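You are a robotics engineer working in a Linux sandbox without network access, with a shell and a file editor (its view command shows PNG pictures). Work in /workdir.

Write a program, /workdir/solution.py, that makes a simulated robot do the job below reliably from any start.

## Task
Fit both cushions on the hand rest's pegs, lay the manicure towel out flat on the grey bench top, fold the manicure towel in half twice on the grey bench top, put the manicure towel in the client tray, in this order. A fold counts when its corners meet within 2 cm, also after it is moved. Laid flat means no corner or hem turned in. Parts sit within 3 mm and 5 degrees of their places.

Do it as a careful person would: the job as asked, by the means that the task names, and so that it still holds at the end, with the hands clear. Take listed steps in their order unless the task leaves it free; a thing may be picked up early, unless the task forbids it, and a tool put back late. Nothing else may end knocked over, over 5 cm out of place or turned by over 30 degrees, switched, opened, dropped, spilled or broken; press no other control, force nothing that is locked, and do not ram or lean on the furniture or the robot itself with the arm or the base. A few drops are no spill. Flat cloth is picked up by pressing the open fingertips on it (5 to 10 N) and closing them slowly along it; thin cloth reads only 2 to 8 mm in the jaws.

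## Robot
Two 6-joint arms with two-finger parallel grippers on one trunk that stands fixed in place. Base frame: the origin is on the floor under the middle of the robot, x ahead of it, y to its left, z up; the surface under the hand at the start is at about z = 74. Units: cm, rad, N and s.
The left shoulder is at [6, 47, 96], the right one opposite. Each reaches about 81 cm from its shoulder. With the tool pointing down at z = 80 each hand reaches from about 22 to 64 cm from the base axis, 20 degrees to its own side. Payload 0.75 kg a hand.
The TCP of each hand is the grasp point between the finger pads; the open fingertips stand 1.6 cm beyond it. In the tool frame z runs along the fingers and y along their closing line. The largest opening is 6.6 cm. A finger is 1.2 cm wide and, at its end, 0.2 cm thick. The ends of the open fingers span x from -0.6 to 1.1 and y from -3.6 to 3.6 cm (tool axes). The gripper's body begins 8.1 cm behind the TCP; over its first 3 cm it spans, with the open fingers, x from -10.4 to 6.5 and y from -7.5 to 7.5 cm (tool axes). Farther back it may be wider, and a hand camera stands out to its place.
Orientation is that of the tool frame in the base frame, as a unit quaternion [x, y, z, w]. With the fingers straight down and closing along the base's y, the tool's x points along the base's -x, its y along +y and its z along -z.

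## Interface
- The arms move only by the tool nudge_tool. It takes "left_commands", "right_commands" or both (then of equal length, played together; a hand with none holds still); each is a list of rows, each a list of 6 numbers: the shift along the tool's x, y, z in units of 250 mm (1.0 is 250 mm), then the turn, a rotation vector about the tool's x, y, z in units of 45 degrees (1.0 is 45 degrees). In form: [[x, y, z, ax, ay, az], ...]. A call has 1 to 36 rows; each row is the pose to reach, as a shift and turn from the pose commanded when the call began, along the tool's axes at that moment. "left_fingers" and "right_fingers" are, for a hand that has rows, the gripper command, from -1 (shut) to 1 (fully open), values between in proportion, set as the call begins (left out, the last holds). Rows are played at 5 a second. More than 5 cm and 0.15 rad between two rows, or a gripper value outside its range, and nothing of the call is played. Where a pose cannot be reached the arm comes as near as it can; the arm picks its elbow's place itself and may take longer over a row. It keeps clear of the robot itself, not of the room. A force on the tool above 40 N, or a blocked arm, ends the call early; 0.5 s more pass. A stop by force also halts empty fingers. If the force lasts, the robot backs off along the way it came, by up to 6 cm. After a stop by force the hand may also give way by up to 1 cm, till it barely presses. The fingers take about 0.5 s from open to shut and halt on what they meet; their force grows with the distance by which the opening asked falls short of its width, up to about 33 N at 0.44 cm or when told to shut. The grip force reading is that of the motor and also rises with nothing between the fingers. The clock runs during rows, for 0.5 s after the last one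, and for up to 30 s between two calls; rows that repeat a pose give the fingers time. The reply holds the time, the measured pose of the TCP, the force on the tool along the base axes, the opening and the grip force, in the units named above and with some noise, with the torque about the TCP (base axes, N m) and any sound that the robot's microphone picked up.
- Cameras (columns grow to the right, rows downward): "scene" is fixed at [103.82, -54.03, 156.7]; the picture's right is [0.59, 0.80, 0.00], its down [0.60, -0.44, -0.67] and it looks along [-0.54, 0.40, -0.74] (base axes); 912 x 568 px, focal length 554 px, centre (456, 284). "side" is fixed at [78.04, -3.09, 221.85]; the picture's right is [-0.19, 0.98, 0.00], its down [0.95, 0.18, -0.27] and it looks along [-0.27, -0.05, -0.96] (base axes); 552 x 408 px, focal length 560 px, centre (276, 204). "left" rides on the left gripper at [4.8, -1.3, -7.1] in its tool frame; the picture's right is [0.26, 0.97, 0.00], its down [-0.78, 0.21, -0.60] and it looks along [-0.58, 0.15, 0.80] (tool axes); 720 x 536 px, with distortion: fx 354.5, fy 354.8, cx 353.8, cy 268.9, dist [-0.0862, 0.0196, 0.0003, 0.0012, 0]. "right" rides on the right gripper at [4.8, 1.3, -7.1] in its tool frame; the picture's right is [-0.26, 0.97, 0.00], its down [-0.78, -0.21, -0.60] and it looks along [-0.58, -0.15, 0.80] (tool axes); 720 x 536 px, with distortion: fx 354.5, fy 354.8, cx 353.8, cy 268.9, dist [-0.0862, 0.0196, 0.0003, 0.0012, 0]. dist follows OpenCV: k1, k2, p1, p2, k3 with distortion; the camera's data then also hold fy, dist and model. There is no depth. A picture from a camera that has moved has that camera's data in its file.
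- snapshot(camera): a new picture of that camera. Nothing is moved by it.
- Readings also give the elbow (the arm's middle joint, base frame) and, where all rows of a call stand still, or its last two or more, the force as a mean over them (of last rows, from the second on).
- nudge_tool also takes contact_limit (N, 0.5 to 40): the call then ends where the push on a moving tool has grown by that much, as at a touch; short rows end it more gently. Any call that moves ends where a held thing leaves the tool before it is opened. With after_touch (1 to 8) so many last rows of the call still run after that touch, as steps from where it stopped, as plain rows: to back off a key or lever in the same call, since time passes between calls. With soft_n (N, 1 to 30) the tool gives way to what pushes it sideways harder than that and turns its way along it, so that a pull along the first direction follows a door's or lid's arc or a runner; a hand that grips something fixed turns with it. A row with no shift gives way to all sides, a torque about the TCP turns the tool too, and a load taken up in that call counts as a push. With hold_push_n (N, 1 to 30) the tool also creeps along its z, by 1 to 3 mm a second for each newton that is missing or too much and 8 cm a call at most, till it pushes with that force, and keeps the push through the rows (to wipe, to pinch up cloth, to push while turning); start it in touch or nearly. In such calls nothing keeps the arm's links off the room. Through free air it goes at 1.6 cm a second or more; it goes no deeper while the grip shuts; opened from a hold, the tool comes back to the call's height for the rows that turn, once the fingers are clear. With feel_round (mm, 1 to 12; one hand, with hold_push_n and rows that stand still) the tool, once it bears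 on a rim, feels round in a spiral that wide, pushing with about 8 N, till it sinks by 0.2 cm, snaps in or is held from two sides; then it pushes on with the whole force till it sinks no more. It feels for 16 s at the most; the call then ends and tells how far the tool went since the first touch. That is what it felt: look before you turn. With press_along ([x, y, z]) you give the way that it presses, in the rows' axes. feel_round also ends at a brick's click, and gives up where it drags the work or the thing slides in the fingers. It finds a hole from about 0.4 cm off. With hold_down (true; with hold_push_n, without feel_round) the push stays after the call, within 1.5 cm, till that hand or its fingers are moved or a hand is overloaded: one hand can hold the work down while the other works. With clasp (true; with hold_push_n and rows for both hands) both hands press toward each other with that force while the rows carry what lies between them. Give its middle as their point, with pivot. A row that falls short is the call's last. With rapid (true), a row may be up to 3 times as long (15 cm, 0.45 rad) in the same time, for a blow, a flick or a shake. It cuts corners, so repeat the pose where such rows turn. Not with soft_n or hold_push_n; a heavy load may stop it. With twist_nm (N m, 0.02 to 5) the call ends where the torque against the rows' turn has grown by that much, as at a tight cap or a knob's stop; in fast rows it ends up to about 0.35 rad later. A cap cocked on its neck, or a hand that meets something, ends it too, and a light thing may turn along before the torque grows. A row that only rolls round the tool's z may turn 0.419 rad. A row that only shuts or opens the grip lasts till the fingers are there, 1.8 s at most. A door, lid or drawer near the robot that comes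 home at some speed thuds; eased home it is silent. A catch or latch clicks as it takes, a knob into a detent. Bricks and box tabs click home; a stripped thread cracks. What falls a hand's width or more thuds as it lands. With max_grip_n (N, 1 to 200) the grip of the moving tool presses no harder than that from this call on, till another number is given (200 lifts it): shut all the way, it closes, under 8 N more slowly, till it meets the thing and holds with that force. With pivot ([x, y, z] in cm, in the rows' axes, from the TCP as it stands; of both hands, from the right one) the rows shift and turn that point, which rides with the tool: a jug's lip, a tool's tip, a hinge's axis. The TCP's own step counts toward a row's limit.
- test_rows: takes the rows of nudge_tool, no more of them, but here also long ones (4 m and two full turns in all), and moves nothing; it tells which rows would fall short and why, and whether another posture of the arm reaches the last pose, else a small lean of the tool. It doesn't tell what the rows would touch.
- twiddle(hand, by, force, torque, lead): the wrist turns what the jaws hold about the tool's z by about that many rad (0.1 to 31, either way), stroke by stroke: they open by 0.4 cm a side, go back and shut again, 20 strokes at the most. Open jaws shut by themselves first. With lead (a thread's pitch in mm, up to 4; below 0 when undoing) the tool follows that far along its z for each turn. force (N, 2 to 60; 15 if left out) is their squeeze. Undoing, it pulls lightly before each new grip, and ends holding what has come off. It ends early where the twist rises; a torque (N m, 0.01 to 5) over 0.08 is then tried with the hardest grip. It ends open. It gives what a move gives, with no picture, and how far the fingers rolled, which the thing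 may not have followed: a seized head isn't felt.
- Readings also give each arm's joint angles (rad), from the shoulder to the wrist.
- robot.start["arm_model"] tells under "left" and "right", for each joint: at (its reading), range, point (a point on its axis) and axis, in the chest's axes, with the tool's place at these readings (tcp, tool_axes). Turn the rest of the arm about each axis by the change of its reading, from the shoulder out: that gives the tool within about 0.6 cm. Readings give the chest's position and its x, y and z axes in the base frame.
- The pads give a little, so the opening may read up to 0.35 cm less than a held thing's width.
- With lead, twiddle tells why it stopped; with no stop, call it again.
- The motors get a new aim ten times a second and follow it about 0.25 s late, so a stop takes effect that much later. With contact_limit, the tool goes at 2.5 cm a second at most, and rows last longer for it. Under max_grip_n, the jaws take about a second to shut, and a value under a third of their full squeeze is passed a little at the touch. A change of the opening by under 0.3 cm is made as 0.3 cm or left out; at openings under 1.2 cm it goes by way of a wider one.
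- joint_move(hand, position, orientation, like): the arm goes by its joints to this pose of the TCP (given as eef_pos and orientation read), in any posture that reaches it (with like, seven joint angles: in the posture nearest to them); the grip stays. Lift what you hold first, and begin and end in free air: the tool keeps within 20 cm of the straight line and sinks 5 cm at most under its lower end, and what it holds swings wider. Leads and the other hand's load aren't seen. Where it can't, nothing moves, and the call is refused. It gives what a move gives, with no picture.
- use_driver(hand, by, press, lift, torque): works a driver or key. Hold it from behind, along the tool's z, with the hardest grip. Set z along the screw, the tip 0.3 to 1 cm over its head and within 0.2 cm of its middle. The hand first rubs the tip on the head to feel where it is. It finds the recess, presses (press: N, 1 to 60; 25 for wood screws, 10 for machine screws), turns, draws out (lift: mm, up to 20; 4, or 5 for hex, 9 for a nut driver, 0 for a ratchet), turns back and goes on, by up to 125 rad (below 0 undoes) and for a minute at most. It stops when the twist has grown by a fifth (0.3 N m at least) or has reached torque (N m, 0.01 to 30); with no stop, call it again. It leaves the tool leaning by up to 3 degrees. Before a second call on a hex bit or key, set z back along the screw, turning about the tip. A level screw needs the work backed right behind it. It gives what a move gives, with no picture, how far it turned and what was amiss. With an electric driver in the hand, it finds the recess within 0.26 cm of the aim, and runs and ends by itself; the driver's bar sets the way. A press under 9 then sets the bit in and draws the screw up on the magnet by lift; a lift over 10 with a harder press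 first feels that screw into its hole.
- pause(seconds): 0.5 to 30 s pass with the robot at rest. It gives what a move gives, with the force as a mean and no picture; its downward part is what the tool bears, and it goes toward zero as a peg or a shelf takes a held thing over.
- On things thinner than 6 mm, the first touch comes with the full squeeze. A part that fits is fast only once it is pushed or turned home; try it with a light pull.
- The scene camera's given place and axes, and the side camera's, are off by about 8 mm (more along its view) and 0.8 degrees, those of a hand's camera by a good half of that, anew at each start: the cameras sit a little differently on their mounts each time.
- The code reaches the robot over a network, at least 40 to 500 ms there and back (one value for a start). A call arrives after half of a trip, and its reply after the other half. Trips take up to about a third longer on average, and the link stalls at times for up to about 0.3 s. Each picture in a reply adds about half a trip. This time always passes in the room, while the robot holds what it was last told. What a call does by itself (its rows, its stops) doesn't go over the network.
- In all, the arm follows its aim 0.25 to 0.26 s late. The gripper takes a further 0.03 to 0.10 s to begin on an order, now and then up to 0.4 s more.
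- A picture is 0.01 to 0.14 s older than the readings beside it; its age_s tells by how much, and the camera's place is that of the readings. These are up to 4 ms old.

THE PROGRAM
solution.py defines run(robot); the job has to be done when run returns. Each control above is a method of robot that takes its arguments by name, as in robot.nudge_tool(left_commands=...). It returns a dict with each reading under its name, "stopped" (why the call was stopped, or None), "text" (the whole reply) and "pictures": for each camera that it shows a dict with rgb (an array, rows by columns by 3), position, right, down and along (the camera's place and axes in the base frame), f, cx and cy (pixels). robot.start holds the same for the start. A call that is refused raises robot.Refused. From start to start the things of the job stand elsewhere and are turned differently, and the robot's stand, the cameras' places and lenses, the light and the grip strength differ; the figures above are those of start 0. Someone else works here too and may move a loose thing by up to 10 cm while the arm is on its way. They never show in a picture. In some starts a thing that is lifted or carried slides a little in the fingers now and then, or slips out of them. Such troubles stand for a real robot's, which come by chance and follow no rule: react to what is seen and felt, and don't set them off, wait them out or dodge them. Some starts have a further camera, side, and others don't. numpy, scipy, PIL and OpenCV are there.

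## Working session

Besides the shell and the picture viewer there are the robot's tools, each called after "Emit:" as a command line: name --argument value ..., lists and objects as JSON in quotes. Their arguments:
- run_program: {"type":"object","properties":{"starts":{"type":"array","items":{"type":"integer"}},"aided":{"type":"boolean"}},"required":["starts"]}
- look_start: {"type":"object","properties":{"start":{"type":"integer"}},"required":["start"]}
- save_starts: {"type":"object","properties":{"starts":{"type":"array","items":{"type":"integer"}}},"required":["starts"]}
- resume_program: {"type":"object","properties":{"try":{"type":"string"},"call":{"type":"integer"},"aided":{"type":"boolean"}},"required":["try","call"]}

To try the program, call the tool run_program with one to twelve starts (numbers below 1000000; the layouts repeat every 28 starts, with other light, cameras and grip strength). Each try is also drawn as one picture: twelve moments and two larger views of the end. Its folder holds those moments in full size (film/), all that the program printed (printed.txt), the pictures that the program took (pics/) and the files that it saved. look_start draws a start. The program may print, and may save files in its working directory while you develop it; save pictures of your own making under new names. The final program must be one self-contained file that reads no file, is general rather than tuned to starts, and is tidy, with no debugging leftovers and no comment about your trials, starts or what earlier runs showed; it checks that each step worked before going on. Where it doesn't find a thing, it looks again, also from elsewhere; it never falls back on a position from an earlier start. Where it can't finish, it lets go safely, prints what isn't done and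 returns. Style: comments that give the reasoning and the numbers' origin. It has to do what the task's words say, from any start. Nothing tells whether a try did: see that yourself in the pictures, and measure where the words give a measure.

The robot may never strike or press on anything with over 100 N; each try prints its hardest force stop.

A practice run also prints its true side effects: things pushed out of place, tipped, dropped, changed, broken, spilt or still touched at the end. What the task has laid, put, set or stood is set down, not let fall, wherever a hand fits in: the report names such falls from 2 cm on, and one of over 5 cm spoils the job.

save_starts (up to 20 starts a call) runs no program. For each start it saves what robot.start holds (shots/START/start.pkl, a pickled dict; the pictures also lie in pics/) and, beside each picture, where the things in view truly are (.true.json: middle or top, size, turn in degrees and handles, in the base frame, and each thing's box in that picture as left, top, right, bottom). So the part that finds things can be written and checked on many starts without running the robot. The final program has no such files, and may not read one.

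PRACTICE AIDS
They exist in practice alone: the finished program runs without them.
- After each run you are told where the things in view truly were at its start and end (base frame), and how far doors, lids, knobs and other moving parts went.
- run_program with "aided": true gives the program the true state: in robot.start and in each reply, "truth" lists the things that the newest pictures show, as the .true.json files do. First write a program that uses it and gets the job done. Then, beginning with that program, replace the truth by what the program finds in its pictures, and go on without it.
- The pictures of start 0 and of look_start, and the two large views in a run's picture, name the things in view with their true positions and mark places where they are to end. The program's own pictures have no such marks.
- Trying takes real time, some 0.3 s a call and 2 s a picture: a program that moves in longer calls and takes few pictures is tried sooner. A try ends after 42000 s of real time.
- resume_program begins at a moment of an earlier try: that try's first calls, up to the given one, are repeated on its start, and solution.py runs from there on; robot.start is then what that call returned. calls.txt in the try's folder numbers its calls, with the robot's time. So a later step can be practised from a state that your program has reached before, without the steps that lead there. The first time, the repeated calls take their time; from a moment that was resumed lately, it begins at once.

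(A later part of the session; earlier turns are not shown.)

View /workdir/v/a.png

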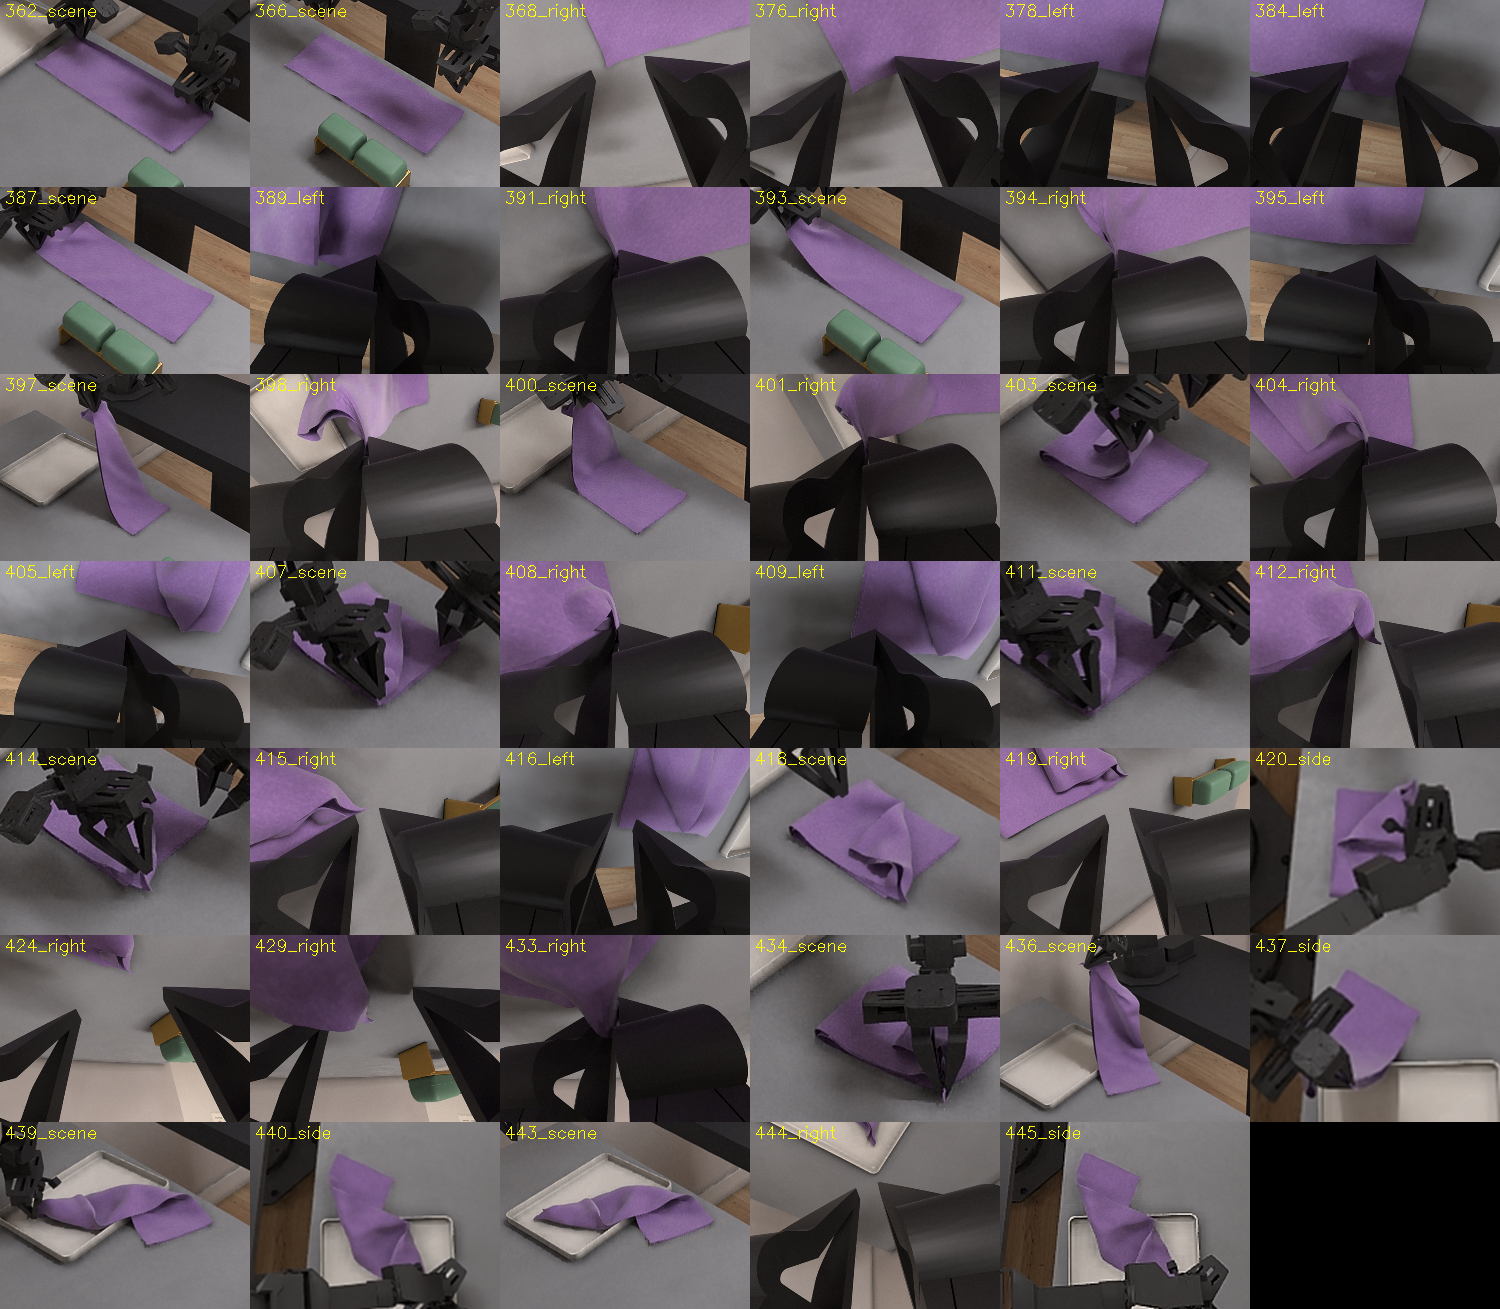

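```bash
cd /workdir && for r in runs/04[3-9]* runs/05*; do echo "== $r"; grep -E "^(hang|laid|fold 2|lifted|pinched|RES|DIST|L )" $r/log.txt 2>/dev/null | cut -c1-175 | tail -n 7; done
```

```text
== runs/043_start5
pinched n 343 corners [[43.6, 12.5, 74.4], [43.4, -22.0, 74.1], [43.9, -22.2, 74.9], [44.0, 12.4, 74.6]] open 0.45 top 76.7 jaws [0.33, 1.1] tips [33.32 -4.6  74.58] [43.4  -4
hang n 347 corners [[36.4, -4.3, 76.1], [36.1, -5.1, 76.0], [45.4, -7.0, 80.0], [45.6, -6.1, 81.9]] open 0.1 top 99.8 jaws [0.31, 1.08] tips [33.09 -4.71 98.06] [43.83 -4.67 9
L 19.558138892461685 [11.02 10.3   0.86  2.11 10.17 11.23] span 10.099999999999994 9.603081655046612 10.742078986997726
laid n 354 corners [[32.7, 6.8, 74.6], [30.8, 5.7, 74.1], [42.5, 4.3, 74.1], [45.4, 3.2, 74.1]] open 0.31 top 76.9 jaws [0.31, 1.08] tips [ 32.98 -13.92  74.93] [ 43.62 -13.99
fold 2 n 359 corners [[33.2, 7.5, 74.6], [31.2, 6.5, 74.1], [42.8, 4.6, 74.1], [45.7, 3.5, 74.1]] open 0.32 top 77.2 jaws [6.6, 6.6] tips [29.83 35.94 98.31] [ 30.08 -36.04  9
DIST [13.13 11.75  2.29  3.1  10.04 14.81]
== runs/044_start5
== runs/045_start5
== runs/046_start5
== runs/047_start5
== runs/048_start5
== runs/049_start5
== runs/050_start5
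== runs/051_start5
pinched n 345 corners [[44.4, 13.2, 74.4], [43.7, -22.2, 74.1], [44.3, -22.3, 74.8], [44.8, 13.1, 74.6]] open 0.46 top 76.0 jaws [0.42, 0.24] tips [33.35 -4.36 74.59] [44.01 -
hang n 351 corners [[40.1, -3.8, 77.9], [39.5, -5.5, 77.6], [44.2, -6.2, 79.8], [43.7, -2.6, 80.0]] open 0.08 top 99.6 jaws [0.4, 0.24] tips [33.38 -4.33 98.51] [44.1  -4.32 9
L 19.686880305481722 [4.34 5.24 1.83 3.64 5.12 5.64] span 10.600000000000001 10.710645565824706 10.727123087479232
RES 4.5 0 44.0 8 12 err [-0.02 -0.09  0.47  0.09] [ 0.04 -0.    0.6   0.21] jaws ([0.46, 0.26], [0.42, 0.24]) [0.4, 0.24] drawn [ 13.2 -22.2 -22.3  13.1] hang [4.34 5.24 1.83 
== runs/052_start5
pinched n 339 corners [[44.8, 13.5, 74.5], [43.8, -22.0, 74.1], [44.9, -21.4, 74.8], [45.3, 13.4, 74.6]] open 0.46 top 75.8 jaws [0.4, 0.97] tips [33.49 -3.89 74.6 ] [44.15 -3
hang n 345 corners [[38.3, -2.7, 76.9], [38.3, -4.4, 76.7], [45.3, -5.5, 79.8], [45.9, -3.7, 81.7]] open 0.07 top 99.5 jaws [0.37, 0.86] tips [33.36 -3.81 97.82] [44.16 -3.72 
L 19.045583840672634 [9.04 7.73 1.71 2.69 8.08 9.12] span 10.600000000000001 10.937022110667934 10.814320734892197
RES 4.5 0.45 44.0 8 12 err [0.2  0.24 0.47 0.46] [0.06 0.08 0.61 0.38] jaws ([0.48, 1.3], [0.4, 0.97]) [0.37, 0.86] drawn [ 13.5 -22.  -21.4  13.4] hang [9.04 7.73 1.71 2.69 8
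== runs/053_start5
pinched n 345 corners [[44.1, 12.9, 74.5], [43.5, -22.2, 74.1], [44.1, -22.3, 74.8], [44.6, 12.8, 74.6]] open 0.47 top 76.1 jaws [0.22, 0.22] tips [33.42 -4.93 74.6 ] [43.8  -
hang n 351 corners [[39.3, -1.6, 77.3], [35.0, -5.9, 76.1], [44.8, -6.6, 80.2], [44.1, -3.7, 80.1]] open 0.09 top 99.6 jaws [0.22, 0.22] tips [33.31 -4.85 98.2 ] [43.92 -4.91 
L 19.77116217838099 [ 5.94 10.65  6.2   2.98  7.98 10.18] span 10.600000000000001 10.510079472215871 10.609676530672223
RES 4.5 -0.45 44.0 8 12 err [-0.12 -0.03  0.51  0.43] [0.04 0.02 0.61 0.03] jaws ([0.26, 0.24], [0.22, 0.22]) [0.22, 0.22] drawn [ 12.9 -22.2 -22.3  12.8] hang [ 5.94 10.65  6
== runs/054_start5
hang n 348 corners [[44.5, -3.0, 79.7], [44.1, -3.2, 79.6], [45.3, -5.6, 80.0], [46.7, -2.2, 82.1]] open 0.07 top 99.4 jaws [0.37, 0.35] tips [33.4  -4.46 98.05] [44.15 -4.26 
L 17.697425946044604 [3.35 2.71 0.46 4.23 2.74 3.74] span 11.0 10.60040906583956 10.752683419153199
RES 5.15 -0.1 44.4 8 12 err [-0.12 -0.08  0.5   0.56] [ 0.02 -0.05  0.59  0.47] jaws ([0.46, 0.99], [0.37, 0.37]) [0.37, 0.35] drawn [ 12.8 -22.1 -22.2  11.6] hang [3.35 2.71 
laid n 355 corners [[42.6, 4.8, 74.5], [41.6, 4.1, 74.3], [43.0, 3.1, 74.1], [45.2, 2.7, 74.1]] open 0.25 top 76.8 jaws [0.42, 0.42] tips [ 33.74 -14.35  75.54] [ 44.29 -13.61
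fold 2 n 360 corners [[44.1, 5.4, 74.5], [43.0, 4.8, 74.3], [44.3, 3.7, 74.1], [46.4, 3.1, 74.1]] open 0.28 top 76.5 jaws [6.6, 6.56] tips [29.83 35.99 98.25] [ 30.08 -36.01  
DIST [3.28 1.71 1.27 2.18 1.76 3.81]
RES laid [3.28 1.71 1.27 2.18 1.76 3.81] [[44.1, 5.4, 74.5], [43.0, 4.8, 74.3], [44.3, 3.7, 74.1], [46.4, 3.1, 74.1]]
== runs/055_start5
hang n 352 corners [[44.2, -2.9, 79.9], [44.1, -3.2, 79.8], [44.8, -5.8, 80.2], [46.6, -2.6, 82.1]] open 0.08 top 99.7 jaws [0.26, 0.35] tips [33.51 -4.32 98.51] [44.32 -4.22 
L 18.005455328409596 [3.27 2.72 0.33 4.13 2.98 3.45] span 11.0 10.612531472324818 10.812434830861537
RES 5.15 -0.1 44.4 16 33 err [-0.03 -0.02  0.48  0.3 ] [ 0.01 -0.    0.59  0.42] jaws ([0.33, 0.37], [0.33, 0.37]) [0.26, 0.35] drawn [ 12.7 -22.  -22.   11.4] hang [3.27 2.72
laid n 359 corners [[43.0, 5.3, 74.7], [44.1, 4.6, 74.5], [44.7, 3.6, 74.1], [45.4, 3.0, 74.6]] open 0.25 top 76.9 jaws [0.24, 0.42] tips [ 33.77 -13.98  75.  ] [ 44.28 -13.47
fold 2 n 364 corners [[44.4, 5.9, 74.7], [45.4, 5.0, 74.5], [45.8, 4.0, 74.1], [46.5, 3.2, 74.6]] open 0.27 top 76.5 jaws [6.53, 6.6] tips [29.95 35.89 98.12] [ 30.04 -36.06  
DIST [3.42 1.15 1.36 1.17 2.44 2.11]
RES laid [3.42 1.15 1.36 1.17 2.44 2.11] [[44.4, 5.9, 74.7], [45.4, 5.0, 74.5], [45.8, 4.0, 74.1], [46.5, 3.2, 74.6]]
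== runs/056_start5
pinched n 346 corners [[43.5, 12.3, 74.4], [43.0, -21.9, 74.1], [43.4, -22.1, 74.9], [44.0, 12.0, 74.4]] open 0.44 top 76.8 jaws [0.33, 1.06] tips [33.45 -4.5  74.57] [44.39 -
hang n 352 corners [[34.4, -4.8, 77.0], [38.2, -4.6, 77.3], [43.2, -5.9, 80.2], [43.6, -2.8, 81.6]] open 0.11 top 100.3 jaws [0.31, 1.01] tips [33.41 -4.51 98.28] [44.45 -4.51
L 19.252539507740536 [10.48  5.92  3.82  3.42  9.43  7.13] span 11.0 10.961207987375474 11.045694209443202
RES 6.6 -0.1 44.4 8 12 err [-0.01 -0.01  0.51  0.3 ] [0.04 0.05 0.59 0.31] jaws ([0.35, 1.25], [0.33, 1.06]) [0.31, 1.01] drawn [ 12.3 -21.9 -22.1  12. ] hang [10.48  5.92  3.
== runs/057_start5
RES left diag 2.2 6.0 0 8 err [-0.07 -0.01  0.17  0.31] jaws ([0.31], [0.26]) 0.26 before [ 0.5 -0.1  0.2] held [1.26 1.48 0.96] [1.36 1.28 1.26] after [-0.2 -0.1  0.3] moved 
RES right diag 3.0 4.0 0 8 err [ 0.   -0.01  0.47  0.2 ] jaws ([0.26], [0.24]) 0.24 before [ 0.8 -0.2  0.6] held [ 3.73 -3.96 -7.18] [ 2.03 -2.46  0.62] after [0.4 0.1 2.1] mo
RES left end 3.0 4.0 3 8 err [ 0.22 -0.11  0.26 -2.9 ] jaws ([0.77], [0.77]) 0.24 before [ 0.2 -0.5  0. ] held [0.4  0.28 1.27] [0.2  0.18 2.07] after [-0.2  0.5  0.9] moved [
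RES right end 3.0 4.0 3 8 err [0.2  0.19 0.48 3.02] jaws ([0.22], [0.22]) 0.22 before [2.1 1.3 0.9] held [ 2.52 -3.66 -7.08] [2.82 0.44 1.52] after [1.8 0.4 1.1] moved [ 0.55 
== runs/058_start5
DIST [ 0.46  0.97 39.   39.2  39.31 38.9 ]
== runs/059_start5
```

```bash
cd /workdir && R=060_start5 && cut -c1-200 runs/$R/log.txt; ./crop.sh $R 6; cat dev/t16.py
```

```text
clock  wall 5 sim 0 n 318
fold 1 n 322 corners [[43.4, 26.4, 74.4], [43.4, -12.6, 74.1], [44.1, -12.9, 74.7], [43.9, 26.3, 74.6]] open 0.5 top 75.5 jaws [2.46, 2.53] tips [32.26 25.43 82.63] [ 32.12 -11.62  82.11]
  tip left [ 33.33 -13.1 ] [ 31.25 -12.8 ]
  down left [ 0.21 -0.37  0.9 ] 0.2663340924105457 0
fold corner n 335 corners [[43.2, 25.5, 74.4], [45.2, -12.1, 74.1], [43.3, -13.6, 74.6], [43.7, 25.4, 74.6]] open 0.48 top 76.1 jaws [0.22, 6.53] tips [ 35.89 -10.98  74.95] [ 46.43 -16.17  82.39]
  tip right [ 45.54 -12.44] [ 44.45 -12.5 ]
  down right [ 0.03 -0.08  0.51] -0.43200552080395965 3
pinched n 349 corners [[43.1, 25.7, 74.4], [45.4, -11.1, 74.1], [44.7, -12.2, 74.3], [43.5, 25.6, 74.6]] open 0.46 top 76.4 jaws [0.24, 0.33] tips [ 37.93 -10.94  75.36] [ 43.79 -11.09  74.5 ]
clock  wall 304 sim 518 n 349
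hang n 352 corners [[47.5, -17.0, 79.6], [45.3, -15.1, 114.0], [44.7, -15.6, 114.3], [47.8, -17.4, 81.5]] open 0.09 top 116.1 jaws [0.26, 0.33] tips [ 37.32 -13.99 114.75] [ 43.69 -14.53 114.43]
L 33.88198446312337 [ 1.96  0.84 34.52 33.   34.84 32.68] [-8.5   0.16]
Traceback (most recent call last):
  File "solution.py", line 1345, in g
    try: f(robot)
         ~^^^^^^^
  File "solution.py", line 1497, in run
    run_two(rig,[B(x,ye-3,L-.5),B(x,ye+2.5,L-2.5),B(x,ye+19.5,L-19.7)],2.5); k=own(rig,'half'); rig.look('right'); rig.look('side')
    ~~~~~~~^^^^^^^^^^^^^^^^^^^^^^^^^^^^^^^^^^^^^^^^^^^^^^^^^^^^^^^^^^^^^^^^
  File "solution.py", line 1390, in run_two
    rig.follow({h:[g[h] for g in goals] for h in HANDS},speed=speed)
    ~~~~~~~~~~^^^^^^^^^^^^^^^^^^^^^^^^^^^^^^^^^^^^^^^^^^^^^^^^^^^^^^
  File "solution.py", line 610, in follow
    raise Failed("a move was stopped by a force")
<run_path>.Failed: a move was stopped by a force

def own(rig,tag):
    k=tw(rig,tag); return k+np.r_[OFF,0]
def tilted(rig,h,point,axes):
    arm,outward=rig.arms[h],bearing(rig,h,point)
    poses=[tip_pose(point,about_z(outward)@about_y(-t)@about_z(-outward)@axes) for t in np.radians(sorted(np.arange(-30,90,3),key=abs))]
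    return next((p for p in poses if arm.ease(p)>0.4),max(poses,key=arm.ease))
def down(rig,h,pose,F=8):
    pt=pose.apply(TIP)
    rig.move(h,pose.shifted(1.5*UP),speed=1.5); rig.settle(h,pose.shifted(1.5*UP),0.2); rig.move(h,pose.shifted(0.3*UP),speed=0.6)
    r,z=rock(rig,h,pt,0,F,rows=5); k=0
    while abs(r)>.008 and k<3: r,z=rock(rig,h,pt,-r,F); k+=1
    log('  down',h,rig.tips(h)-pt,np.degrees(r),k)
def seek(rig,h,guess,out,height=.3):
    try: tip,o=find_tip(towel_edge(rig.look(h),height),guess,out,4)
    except Failed: tip=guess; log('no tip')
    log('  tip',h,tip,guess); return tip if norm(tip-guess)<3 else guess
def squeeze(rig,guess,R,others=None,depth=2.3):
    o=angle_of(R[:,0]); rig.travel({'right':tip_pose(at_height(guess+.5*direction(o),5),R)},grips={'right':6.6},max_grip_n=33)
    tip=seek(rig,'right',guess,o); pr=tip-depth*direction(o)
    down(rig,'right',tip_pose(at_height(pr,0),R)); rig.look('right')
    call={'right_commands':[[0.]*6]*5}
    if others: call['left_commands']=rig.rows('left',[rig.aim('left').shifted(np.array(others)*s) for s in (.3,.7,1,1,1)])
    rig.send(call,{'right':0},dict(max_grip_n=12)); rig.hold(['right'],1,{'right':0},max_grip_n=33); relieve(rig,'right'); rig.look('right')
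    return pr
@guarded
def run(robot):
    rig,_=restore(robot,BLOB); clock(rig)
    rig.follow({h:[rig.pose(h).shifted([0,12,0.2])] for h in HANDS},speed=2)
    rig.hold(HANDS,2,{h:2.5 for h in HANDS}); rig.rise(HANDS,9); k=own(rig,'fold 1')
    st=k[[1,2],:2].mean(0); fc=st+[-13.2,-.3]
    R={'right':tool_axes(*np.radians(RH)),'left':tool_axes(*np.radians(LH))}
    rig.travel({'right':tip_pose(at_height(st+[2,-4],8),R['right']),'left':tip_pose(at_height(fc+[1,-3],8),R['left'])},grips={'right':6.6,'left':4},max_grip_n=33)
    pl=seek(rig,'left',fc,-3*np.pi/4,.7)+[1.2,1.8]
    down(rig,'left',tip_pose(at_height(pl,0),R['left'])); rig.look('left')
    by=rig.pose('left').R.T@np.array([1.4,0,0])/25
    rig.send({'left_commands':[list(by*s)+[0,0,0] for s in (0,.3,.7,1,1)]},{'left':0},dict(max_grip_n=12)); rig.hold(['left'],1,{'left':0},max_grip_n=33); relieve(rig,'left'); rig.look('left')
    rig.move('left',rig.pose('left').shifted([.3,0,1.2]),speed=1); own(rig,'fold corner')
    pr=squeeze(rig,st,R['right'],[1.8,0,0]); own(rig,'pinched'); clock(rig)
    d=(rig.tips('left')-rig.tips('right'))[:2]; d[0]=min(d[0],-8.5); x=pr[0]; y0=pr[1]
    B=lambda x,y,hh:{'right':tilted(rig,'right',at_height((x,y),hh),R['right']),'left':tilted(rig,'left',at_height(d+(x,y),hh),R['left'])}
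    ye=-9
    run_two(rig,[B(x,y0,4),B(x,y0+2,14),B(x,y0+2,28),B(x,ye-6,41)],2.5); rig.hold(HANDS,3); k=own(rig,'hang'); rig.look('right'); rig.look('left')
    L=rig.tips('right')[2]-k[[0,3],2].mean(); log('L',L,dist(k),d); L=np.clip(L,35,39)
    if dist(k)[1]>4: return
    run_two(rig,[B(x,ye-8,L+1)],2)
    run_two(rig,[B(x,ye-3,L-.5),B(x,ye+2.5,L-2.5),B(x,ye+19.5,L-19.7)],2.5); k=own(rig,'half'); rig.look('right'); rig.look('side')
    goal=k[[0,3],:2].mean(0)+1.9*direction(3*np.pi/4); goal=np.clip(goal,[x-5,ye-6],[x+5,ye+8])
    run_two(rig,[B(goal[0],goal[1]+9,10.5),B(goal[0],goal[1]+3,4.5)],2); k=own(rig,'near'); rig.look('right')
    for hh in (2.5,1.2):
        goal=rig.tips('right')[:2]+np.clip((k[[0,3]].mean(0)-k[[1,2]].mean(0))[:2],-5,5)
        run_two(rig,[B(*goal,hh)],.8); k=own(rig,'over'); rig.look('right'); log(dist(k))
    rig.hold(HANDS,3,{h:1.6 for h in HANDS}); k=own(rig,'open'); rig.look('right'); log(dist(k))
    rig.follow({h:[rig.pose(h).shifted(-2*rig.pose(h).R[:,2]+UP),rig.pose(h).shifted([0,6*side(h)+10*(h=='left'),10])] for h in HANDS},speed=1.5)
    k=own(rig,'fold 2'); rig.look('right'); rig.look('left'); rig.look('side'); log('RES',dist(k)); clock(rig)
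    # tray
    rig.park(['left']); pr=squeeze(rig,k[:,:2].mean(0),R['right'],depth=2.5); k=own(rig,'four')
    tray=np.array([45.9,-38.25,np.radians(6)]); end=placed(tray,np.array([-10,-7.])+2.0*np.array([.707,.707])); u=unit(end-tray[:2])
    pts=[(pr,4,135),(pr+[4,-5],9,135),(end-27*u,12,100),(end-18*u,11,60),(end-8*u,7,51),(end,1.6,51)]
    for part in (pts[:3],pts[3:]):
        rig.move('right',*[tilted(rig,'right',at_height(p,hh),tool_axes(np.radians(a),np.radians(RH[1]))) for p,hh,a in part],speed=2); k=own(rig,'carry'); log(dist(k)); rig.look('side')
    rig.hold(['right'],3,{'right':1.6}); rig.move('right',rig.pose('right').shifted(3*UP),rig.pose('right').shifted(20*UP),speed=2)
    k=own(rig,'tray'); log('RES',dist(k)); rig.look('right'); rig.look('side'); clock(rig)
```

View /workdir/v/a.png

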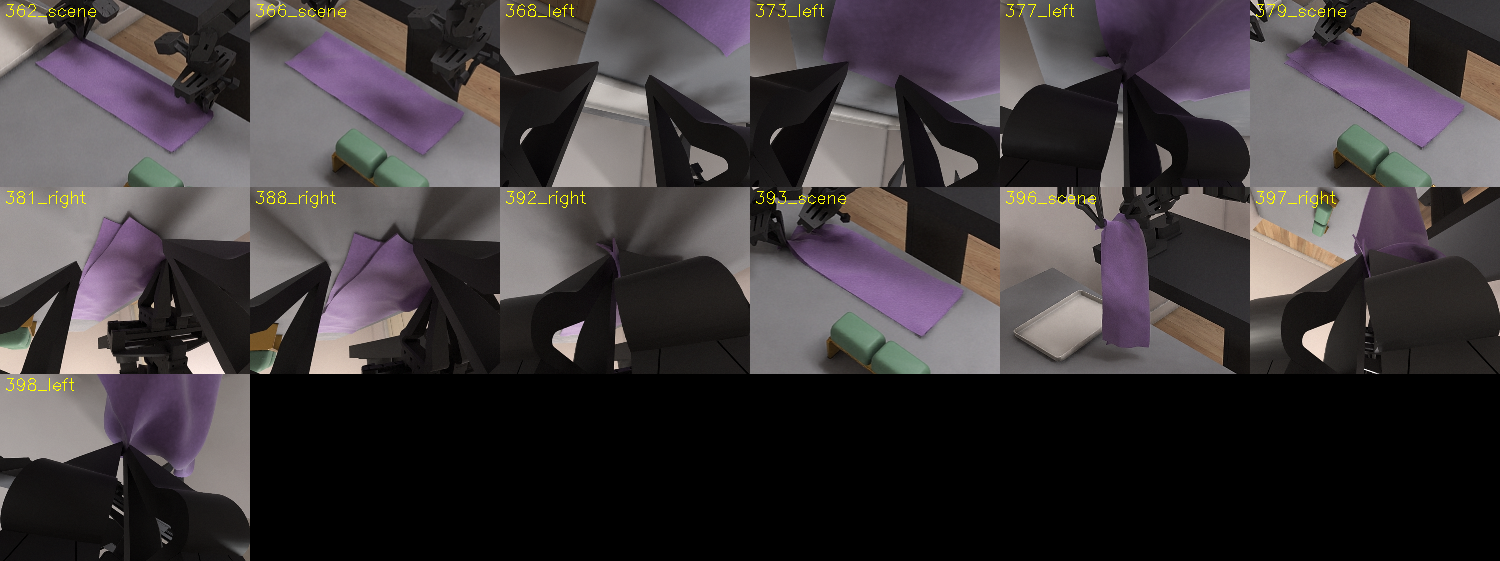

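```bash
cd /workdir && python3 - <<'E'
import cv2,numpy as np
fs=['376_right','391_right','384_left','389_left','408_right','412_right']
im=[cv2.imread(f'runs/061_start5/pics/{f}.png') for f in fs]
im=[cv2.resize(i[60:400,130:590],None,fx=1.1,fy=1.1) for i in im]
cv2.imwrite('v/a.png',np.vstack([np.hstack(im[:3]),np.hstack(im[3:])]))
E
```

```text
(no output)
```

View /workdir/v/a.png

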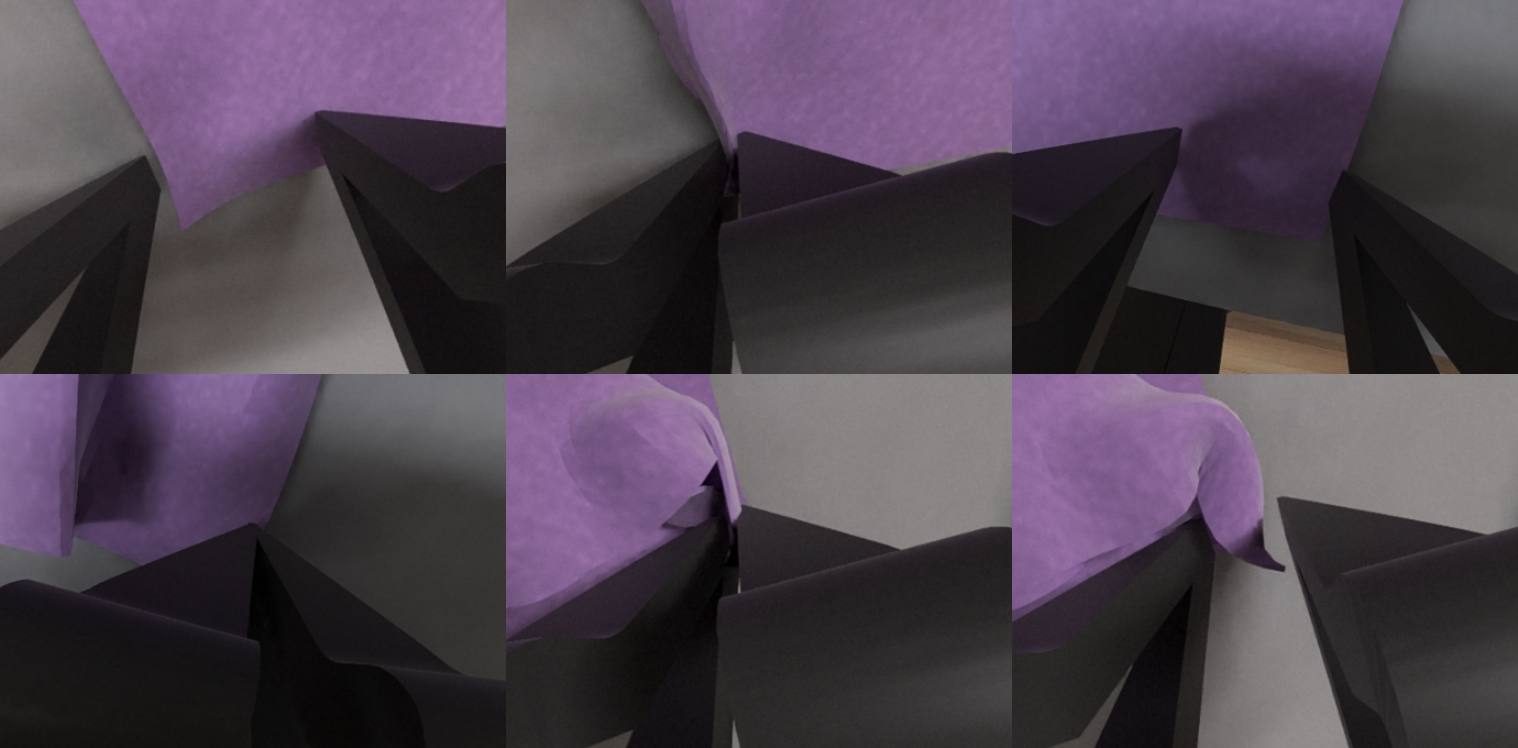

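```bash
cd /workdir && cat src/10_head.py src/30_arm.py | head -120; grep -n "def " src/20_geometry.py src/40_vision.py src/60_survey.py src/70_cushions.py src/75_room.py; cat p.sh; cat dev/mock.py
```

```text
"""Fit two cushions on a hand rest, spread a towel, fold it twice and put it in the tray.

Units are cm, rad and N unless a name says degrees; all places are in the base frame.
"""
from collections import namedtuple
from itertools import chain

import cv2
import numpy as np
from scipy.ndimage import gaussian_filter1d, map_coordinates
from scipy.spatial.transform import Rotation

HANDS = ("left", "right")
BENCH_Z = 74.0          # given height of the work surface
MAX_OPENING = 6.6       # given
TIP = np.array([0.35, 0.0, 1.6])    # the middle between the fingertips, in the tool frame

# Sizes of the things, measured in close pictures of them.
REST_HALF = (9.0, 3.2)  # half length and half width over the legs
PLATE_TOP = 5.0         # the plate's height over the bench
PEG_HEIGHT = 1.2
SEAT_OFFSET = 4.5       # from the rest's middle to the middle of each pair of pegs
CUSHION = (8.6, 5.2, 3.6)
TOWEL_LONG, TOWEL_SHORT = 36.0, 26.0
TRAY_HALF = (11.0, 14.0)
TRAY_RIM, TRAY_FLOOR = 2.2, 0.4


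class Failed(Exception):
    """A step did not work; the text says what was seen."""


# ---------------------------------------------------------------- the arms

# How far each joint (waist to wrist roll) stays behind its command, a little under the dead
# band that the joint readings show, so that making up for it does not overshoot.
FRICTION = np.array([0.0025, 0.016, 0.004, 0.002, 0.003, 0.002])
ROW_SHIFT, ROW_TURN = 3.2, 0.10     # the limits of 5 cm and 0.15 rad, less room for FRICTION
MAX_ROWS = 36


class Arm:
    """Closed-form kinematics of one arm, and the state of its command."""

    def __init__(self, name, start):
        self.name = name
        model = start["arm_model"][name]
        points = np.array(model["point"])
        self.shoulder = points[1] + start["chest position"]
        upper = points[3] - points[1]
        self.upper, self.fore = norm(upper), norm(points[5] - points[3])
        self.hand = norm(model["tcp"] - points[5])
        self.bend = np.arctan2(norm(upper[:2]), upper[2]) - model["at"][1]
        self.limits = np.delete(np.array(model["range"]), 2, axis=0)
        self.update(start)
        self.mount = self.read.inverse() @ camera_pose(start["pictures"][name])
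        self.aim = self.joints(self.read)   # the joint readings last asked for
        self.lag = np.zeros(6)              # what the command adds to them against friction
        self.pressing = False               # True while something keeps the tool from its aim

    def update(self, reply):
        self.read = Pose(np.array(reply[self.name + "_eef_pos"]),
                         Rotation.from_quat(reply[self.name + "_orientation"]).as_matrix())
        self.opening = reply[self.name + "_opening"]
        self.force = np.array(reply[self.name + "_wrist_force"])

    def links(self, q):
        """Elbow, wrist and tool pose at joint angles q."""
        plane = about_z(q[0])
        elbow = self.shoulder + self.upper * plane @ about_y(q[1] + self.bend)[:, 2]
        forearm = plane @ about_y(q[1] + q[2])
        wrist = elbow + self.fore * forearm[:, 2]
        axes = forearm @ about_z(q[3]) @ about_y(q[4]) @ about_z(q[5])
        return elbow, wrist, Pose(wrist + self.hand * axes[:, 2], axes)

    def pose_at(self, q):
        return self.links(q)[2]

    def joints(self, pose):
        """Joint angles for a pose, elbow up; the arm is stretched toward one out of reach."""
        to_wrist = pose.p - self.hand * pose.R[:, 2] - self.shoulder
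        span = min(norm(to_wrist), self.upper + self.fore - 1e-6)
        slope = np.arctan2(norm(to_wrist[:2]), to_wrist[2])
        spread = (self.upper ** 2 - self.fore ** 2) / span
        upper = slope - np.arccos(np.clip((span + spread) / (2 * self.upper), -1, 1))
        fore = slope + np.arccos(np.clip((span - spread) / (2 * self.fore), -1, 1))
        waist, shoulder = angle_of(to_wrist), upper - self.bend
        wrist = (about_z(waist) @ about_y(fore)).T @ pose.R
        return np.array([waist, shoulder, fore - shoulder, angle_of(wrist[:2, 2]),
                         np.arccos(np.clip(wrist[2, 2], -1, 1)),
                         np.arctan2(wrist[2, 1], -wrist[2, 0])])

    def joint_errors(self, q, errors):
        """True minus read joint angles: six offsets, and sag of shoulder and elbow."""
        reach = np.sin(q[1] + self.bend) * self.upper + np.sin(q[1] + q[2]) * self.fore
        return errors[:6] + np.array([0, errors[6], errors[7], 0, 0, 0]) * (reach - 50) / 50

    def true_pose(self, read, errors):
        q = self.joints(read)
        return self.pose_at(q + self.joint_errors(q, errors))

    def ease(self, pose):
        """How comfortably the arm holds a pose: below 0 it cannot, from 1 on with room to spare."""
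        q = self.joints(pose)
        stretch = self.upper + self.fore - norm(pose.p - self.hand * pose.R[:, 2] - self.shoulder)
        room = np.minimum(q - self.limits[:, 0], self.limits[:, 1] - q).min()
        # Near a straight wrist (q[4] = 0) the forearm would have to spin, so that is kept off.
        return min((stretch - 1.0) / 3.0, (room - 0.15) / 0.2, (q[4] - 0.2) / 0.3,
                   (1.9 - abs(q[3])) / 0.6)


src/20_geometry.py:9:    def __matmul__(self, other):
src/20_geometry.py:12:    def inverse(self):
src/20_geometry.py:15:    def apply(self, points):
src/20_geometry.py:18:    def shifted(self, by):
src/20_geometry.py:21:    def towards(self, other, share):
src/20_geometry.py:26:def rotation(vector):
src/20_geometry.py:30:def rotvec(matrix):
src/20_geometry.py:34:def about_y(angle):
src/20_geometry.py:39:def about_z(angle):
src/20_geometry.py:44:def small_pose(six):
src/20_geometry.py:49:def flat_pose(place, z=BENCH_Z):
src/20_geometry.py:54:def tool_axes(heading, lean=0.0):
src/20_geometry.py:62:def tip_pose(point, axes):
src/20_geometry.py:67:def at_height(xy, height):
src/20_geometry.py:71:def norm(vector):
src/20_geometry.py:75:def unit(vector):
src/20_geometry.py:79:def direction(angle):
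src/20_geometry.py:83:def angle_of(vector):
src/20_geometry.py:87:def wrap(angle, period=2 * np.pi):
src/20_geometry.py:91:def grid(*axes):
src/20_geometry.py:95:def box_distance(points, half):
src/20_geometry.py:101:def hull_distance(corners, points):
src/20_geometry.py:109:def robust_fit(groups, values, priors, scales, rounds=6):
src/40_vision.py:10:def camera_pose(picture):
src/40_vision.py:18:    def __init__(self, camera, picture, grey=None):
src/40_vision.py:35:    def mark_fingers(self, tool, opening):
src/40_vision.py:42:    def bench_colour(self, rgb):
src/40_vision.py:51:    def distort(self, ideal):
src/40_vision.py:59:    def ideal(self, pixels):
src/40_vision.py:67:    def pixels(self, points):
src/40_vision.py:74:    def rays(self, pixels):
src/40_vision.py:78:    def on_plane(self, pixels, height):
src/40_vision.py:84:    def mask(self, kind):
src/40_vision.py:100:    def contours(self, kind):
src/40_vision.py:104:    def outline(self, kind, contour):
src/40_vision.py:114:    def edge_points(self, kind, contours, hiding=None):
src/40_vision.py:126:def sample(image, pixels):
src/40_vision.py:130:def snap_to_edge(contour, image):
src/40_vision.py:144:def fingertip_shape():
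src/40_vision.py:151:def rest_shape():
src/40_vision.py:159:def cushion_shape():
src/40_vision.py:173:def outline_misfit(shape, in_camera, points, scale):
src/60_survey.py:6:def blobs(view, kind, height):
src/60_survey.py:16:def oblong(points):
src/60_survey.py:23:def views_from_anywhere(rig):
src/60_survey.py:37:def find_rest(views):
src/60_survey.py:47:def rest_edges(rig, view):
src/60_survey.py:55:def sight_rest(rig, view):
src/60_survey.py:63:def rest_offset(rig, view):
src/60_survey.py:73:def track_rest(rig, views):
src/60_survey.py:84:def sight_fingertips(rig, hand, views):
src/60_survey.py:102:def seat_frame(rig):
src/60_survey.py:109:def study_rest(rig, hand, stations):
src/60_survey.py:129:def calibrate(rig):
src/70_cushions.py:20:def rest_obstacle(rig, height=PLATE_TOP + CUSHION[2]):
src/70_cushions.py:24:def seat_pose(rig, seat):
src/70_cushions.py:30:def spot_cushions(rig, view, seated):
src/70_cushions.py:40:def nearest_green(view, cushion):
src/70_cushions.py:47:def fit_cushion_outline(view, guess, spread, others=()):
src/70_cushions.py:59:    def misfit(values, scale):
src/70_cushions.py:68:def measure_standing(view, guess):
src/70_cushions.py:80:def measure_held(rig, view, held, seated):
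src/70_cushions.py:91:def plan_cushion_grip(rig, cushion, seat, obstacles):
src/70_cushions.py:107:def grip_cushion(rig, grip):
src/70_cushions.py:117:def pick_cushion(rig, seat, seated):
src/70_cushions.py:144:def peck(rig, home):
src/70_cushions.py:162:def push_on_pegs(rig, seat, held, seated):
src/70_cushions.py:195:def fit_cushion(rig, seat, seated):
src/70_cushions.py:212:def view_rest(rig):
src/70_cushions.py:225:def seated_cushions(rig):
src/70_cushions.py:246:def fit_cushions(rig):
src/75_room.py:3:def rectangle(half, count):
src/75_room.py:10:def placed(place, points):
src/75_room.py:15:def unplaced(place, points):
src/75_room.py:19:def light_at(view, points, height):
src/75_room.py:27:def spot_tray(view):
src/75_room.py:46:def measure_tray(view, place):
src/75_room.py:59:        def misfit(values, scale):
src/75_room.py:66:def find_tray(rig):
src/75_room.py:87:def find_bench_edge(rig):
src/75_room.py:103:def slide_tray(rig, tray, by):
#!/bin/bash
# p.sh "params" : print the last run's RES lines, then build the next variant
cd /workdir; R=$(ls runs | tail -1); grep -hE "^RES|Error|Failed" runs/$R/log.txt | sed "s/^/$R /" | cut -c1-330
[ -n "$1" ] && { echo "$1" > dev/p.py; ./r.sh $(cat dev/cur) >/dev/null; }; true
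# kinematic stand-in for crash tests: python3 dev/mock.py RUN  (pictures and truth come from that run)
import sys,os,pickle,glob,json,types,numpy as np,cv2
from scipy.spatial.transform import Rotation as Ro
run=sys.argv[1]; os.makedirs('/tmp/mock',exist_ok=True); os.chdir('/tmp/mock')
G={'__name__':'sol'}; exec(compile(open('/workdir/solution.py').read(),'solution.py','exec'),G)
L=pickle.load(open(f'/workdir/runs/{run}/looks.pkl','rb')); st=pickle.load(open('/workdir/shots/5/start.pkl','rb'))
class M:
    Refused=type('Refused',(Exception,),{})
    def __init__(s):
        s.start=st; s.t=0; s.cmd={}; s.op={'left':6.6,'right':6.6}
        import base64
        B=pickle.loads(base64.b64decode(G['BLOB'])) if 'BLOB' in G else None
        s.mount={}
        for h in s.op:
            a=G['Arm'](h,st); s.mount[h]=a.mount; s.cmd[h]=G['Pose'](*B['arms'][h]['read'][1:]) if B else a.read
    def reply(s):
        r=dict(time=s.t,stopped=None,text='',truth=[l['truth'] for l in L if l['truth']][0])
        for h in s.op: r.update({h+'_eef_pos':s.cmd[h].p.tolist(),h+'_orientation':Ro.from_matrix(s.cmd[h].R).as_quat().tolist(),h+'_opening':max(s.op[h],.3),h+'_wrist_force':[0,0,0]})
        return r
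    def nudge_tool(s,**a):
        for h in s.op:
            rows=a.get(h+'_commands')
            if rows is None: continue
            assert 1<=len(rows)<=36; r=np.array([[0]*6]+rows,float); k=3 if a.get('rapid') else 1
            assert np.linalg.norm(np.diff(r[:,:3],axis=0),axis=1).max()*25<=5*k,('row shift',h)
            Rs=Ro.from_rotvec(r[:,3:]*np.pi/4); assert (Rs[:-1].inv()*Rs[1:]).magnitude().max()<=.15*k,('row turn',h)
            s.cmd[h]=s.cmd[h]@G['Pose'](r[-1,:3]*25,Rs[-1].as_matrix()); n=len(rows)
            if h+'_fingers' in a: s.op[h]=(a[h+'_fingers']+1)*3.3
        s.t+=.2*n+.7; return s.reply()
    def test_rows(s,**a): return s.reply()
    def pause(s,seconds): s.t+=seconds; return s.reply()
    def snapshot(s,camera):
        f=(sorted(glob.glob(f'/workdir/runs/{run}/pics/*_{camera}.png')) or [f'/workdir/shots/5/pics/000_{camera}.png'])[-1]; p=json.load(open(f[:-4]+'.json')); p['rgb']=cv2.imread(f)[...,::-1].copy()
        if camera in s.op:
            c=s.cmd[camera]@s.mount[camera]; p.update(position=c.p,right=c.R[:,0],down=c.R[:,1],along=c.R[:,2])
        return dict(s.reply(),pictures={camera:p})
m=M(); G['run'](m); print('mock time',round(m.t)); print(open('log.txt').read()[-int(sys.argv[2]) if len(sys.argv)>2 else -600:])
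```

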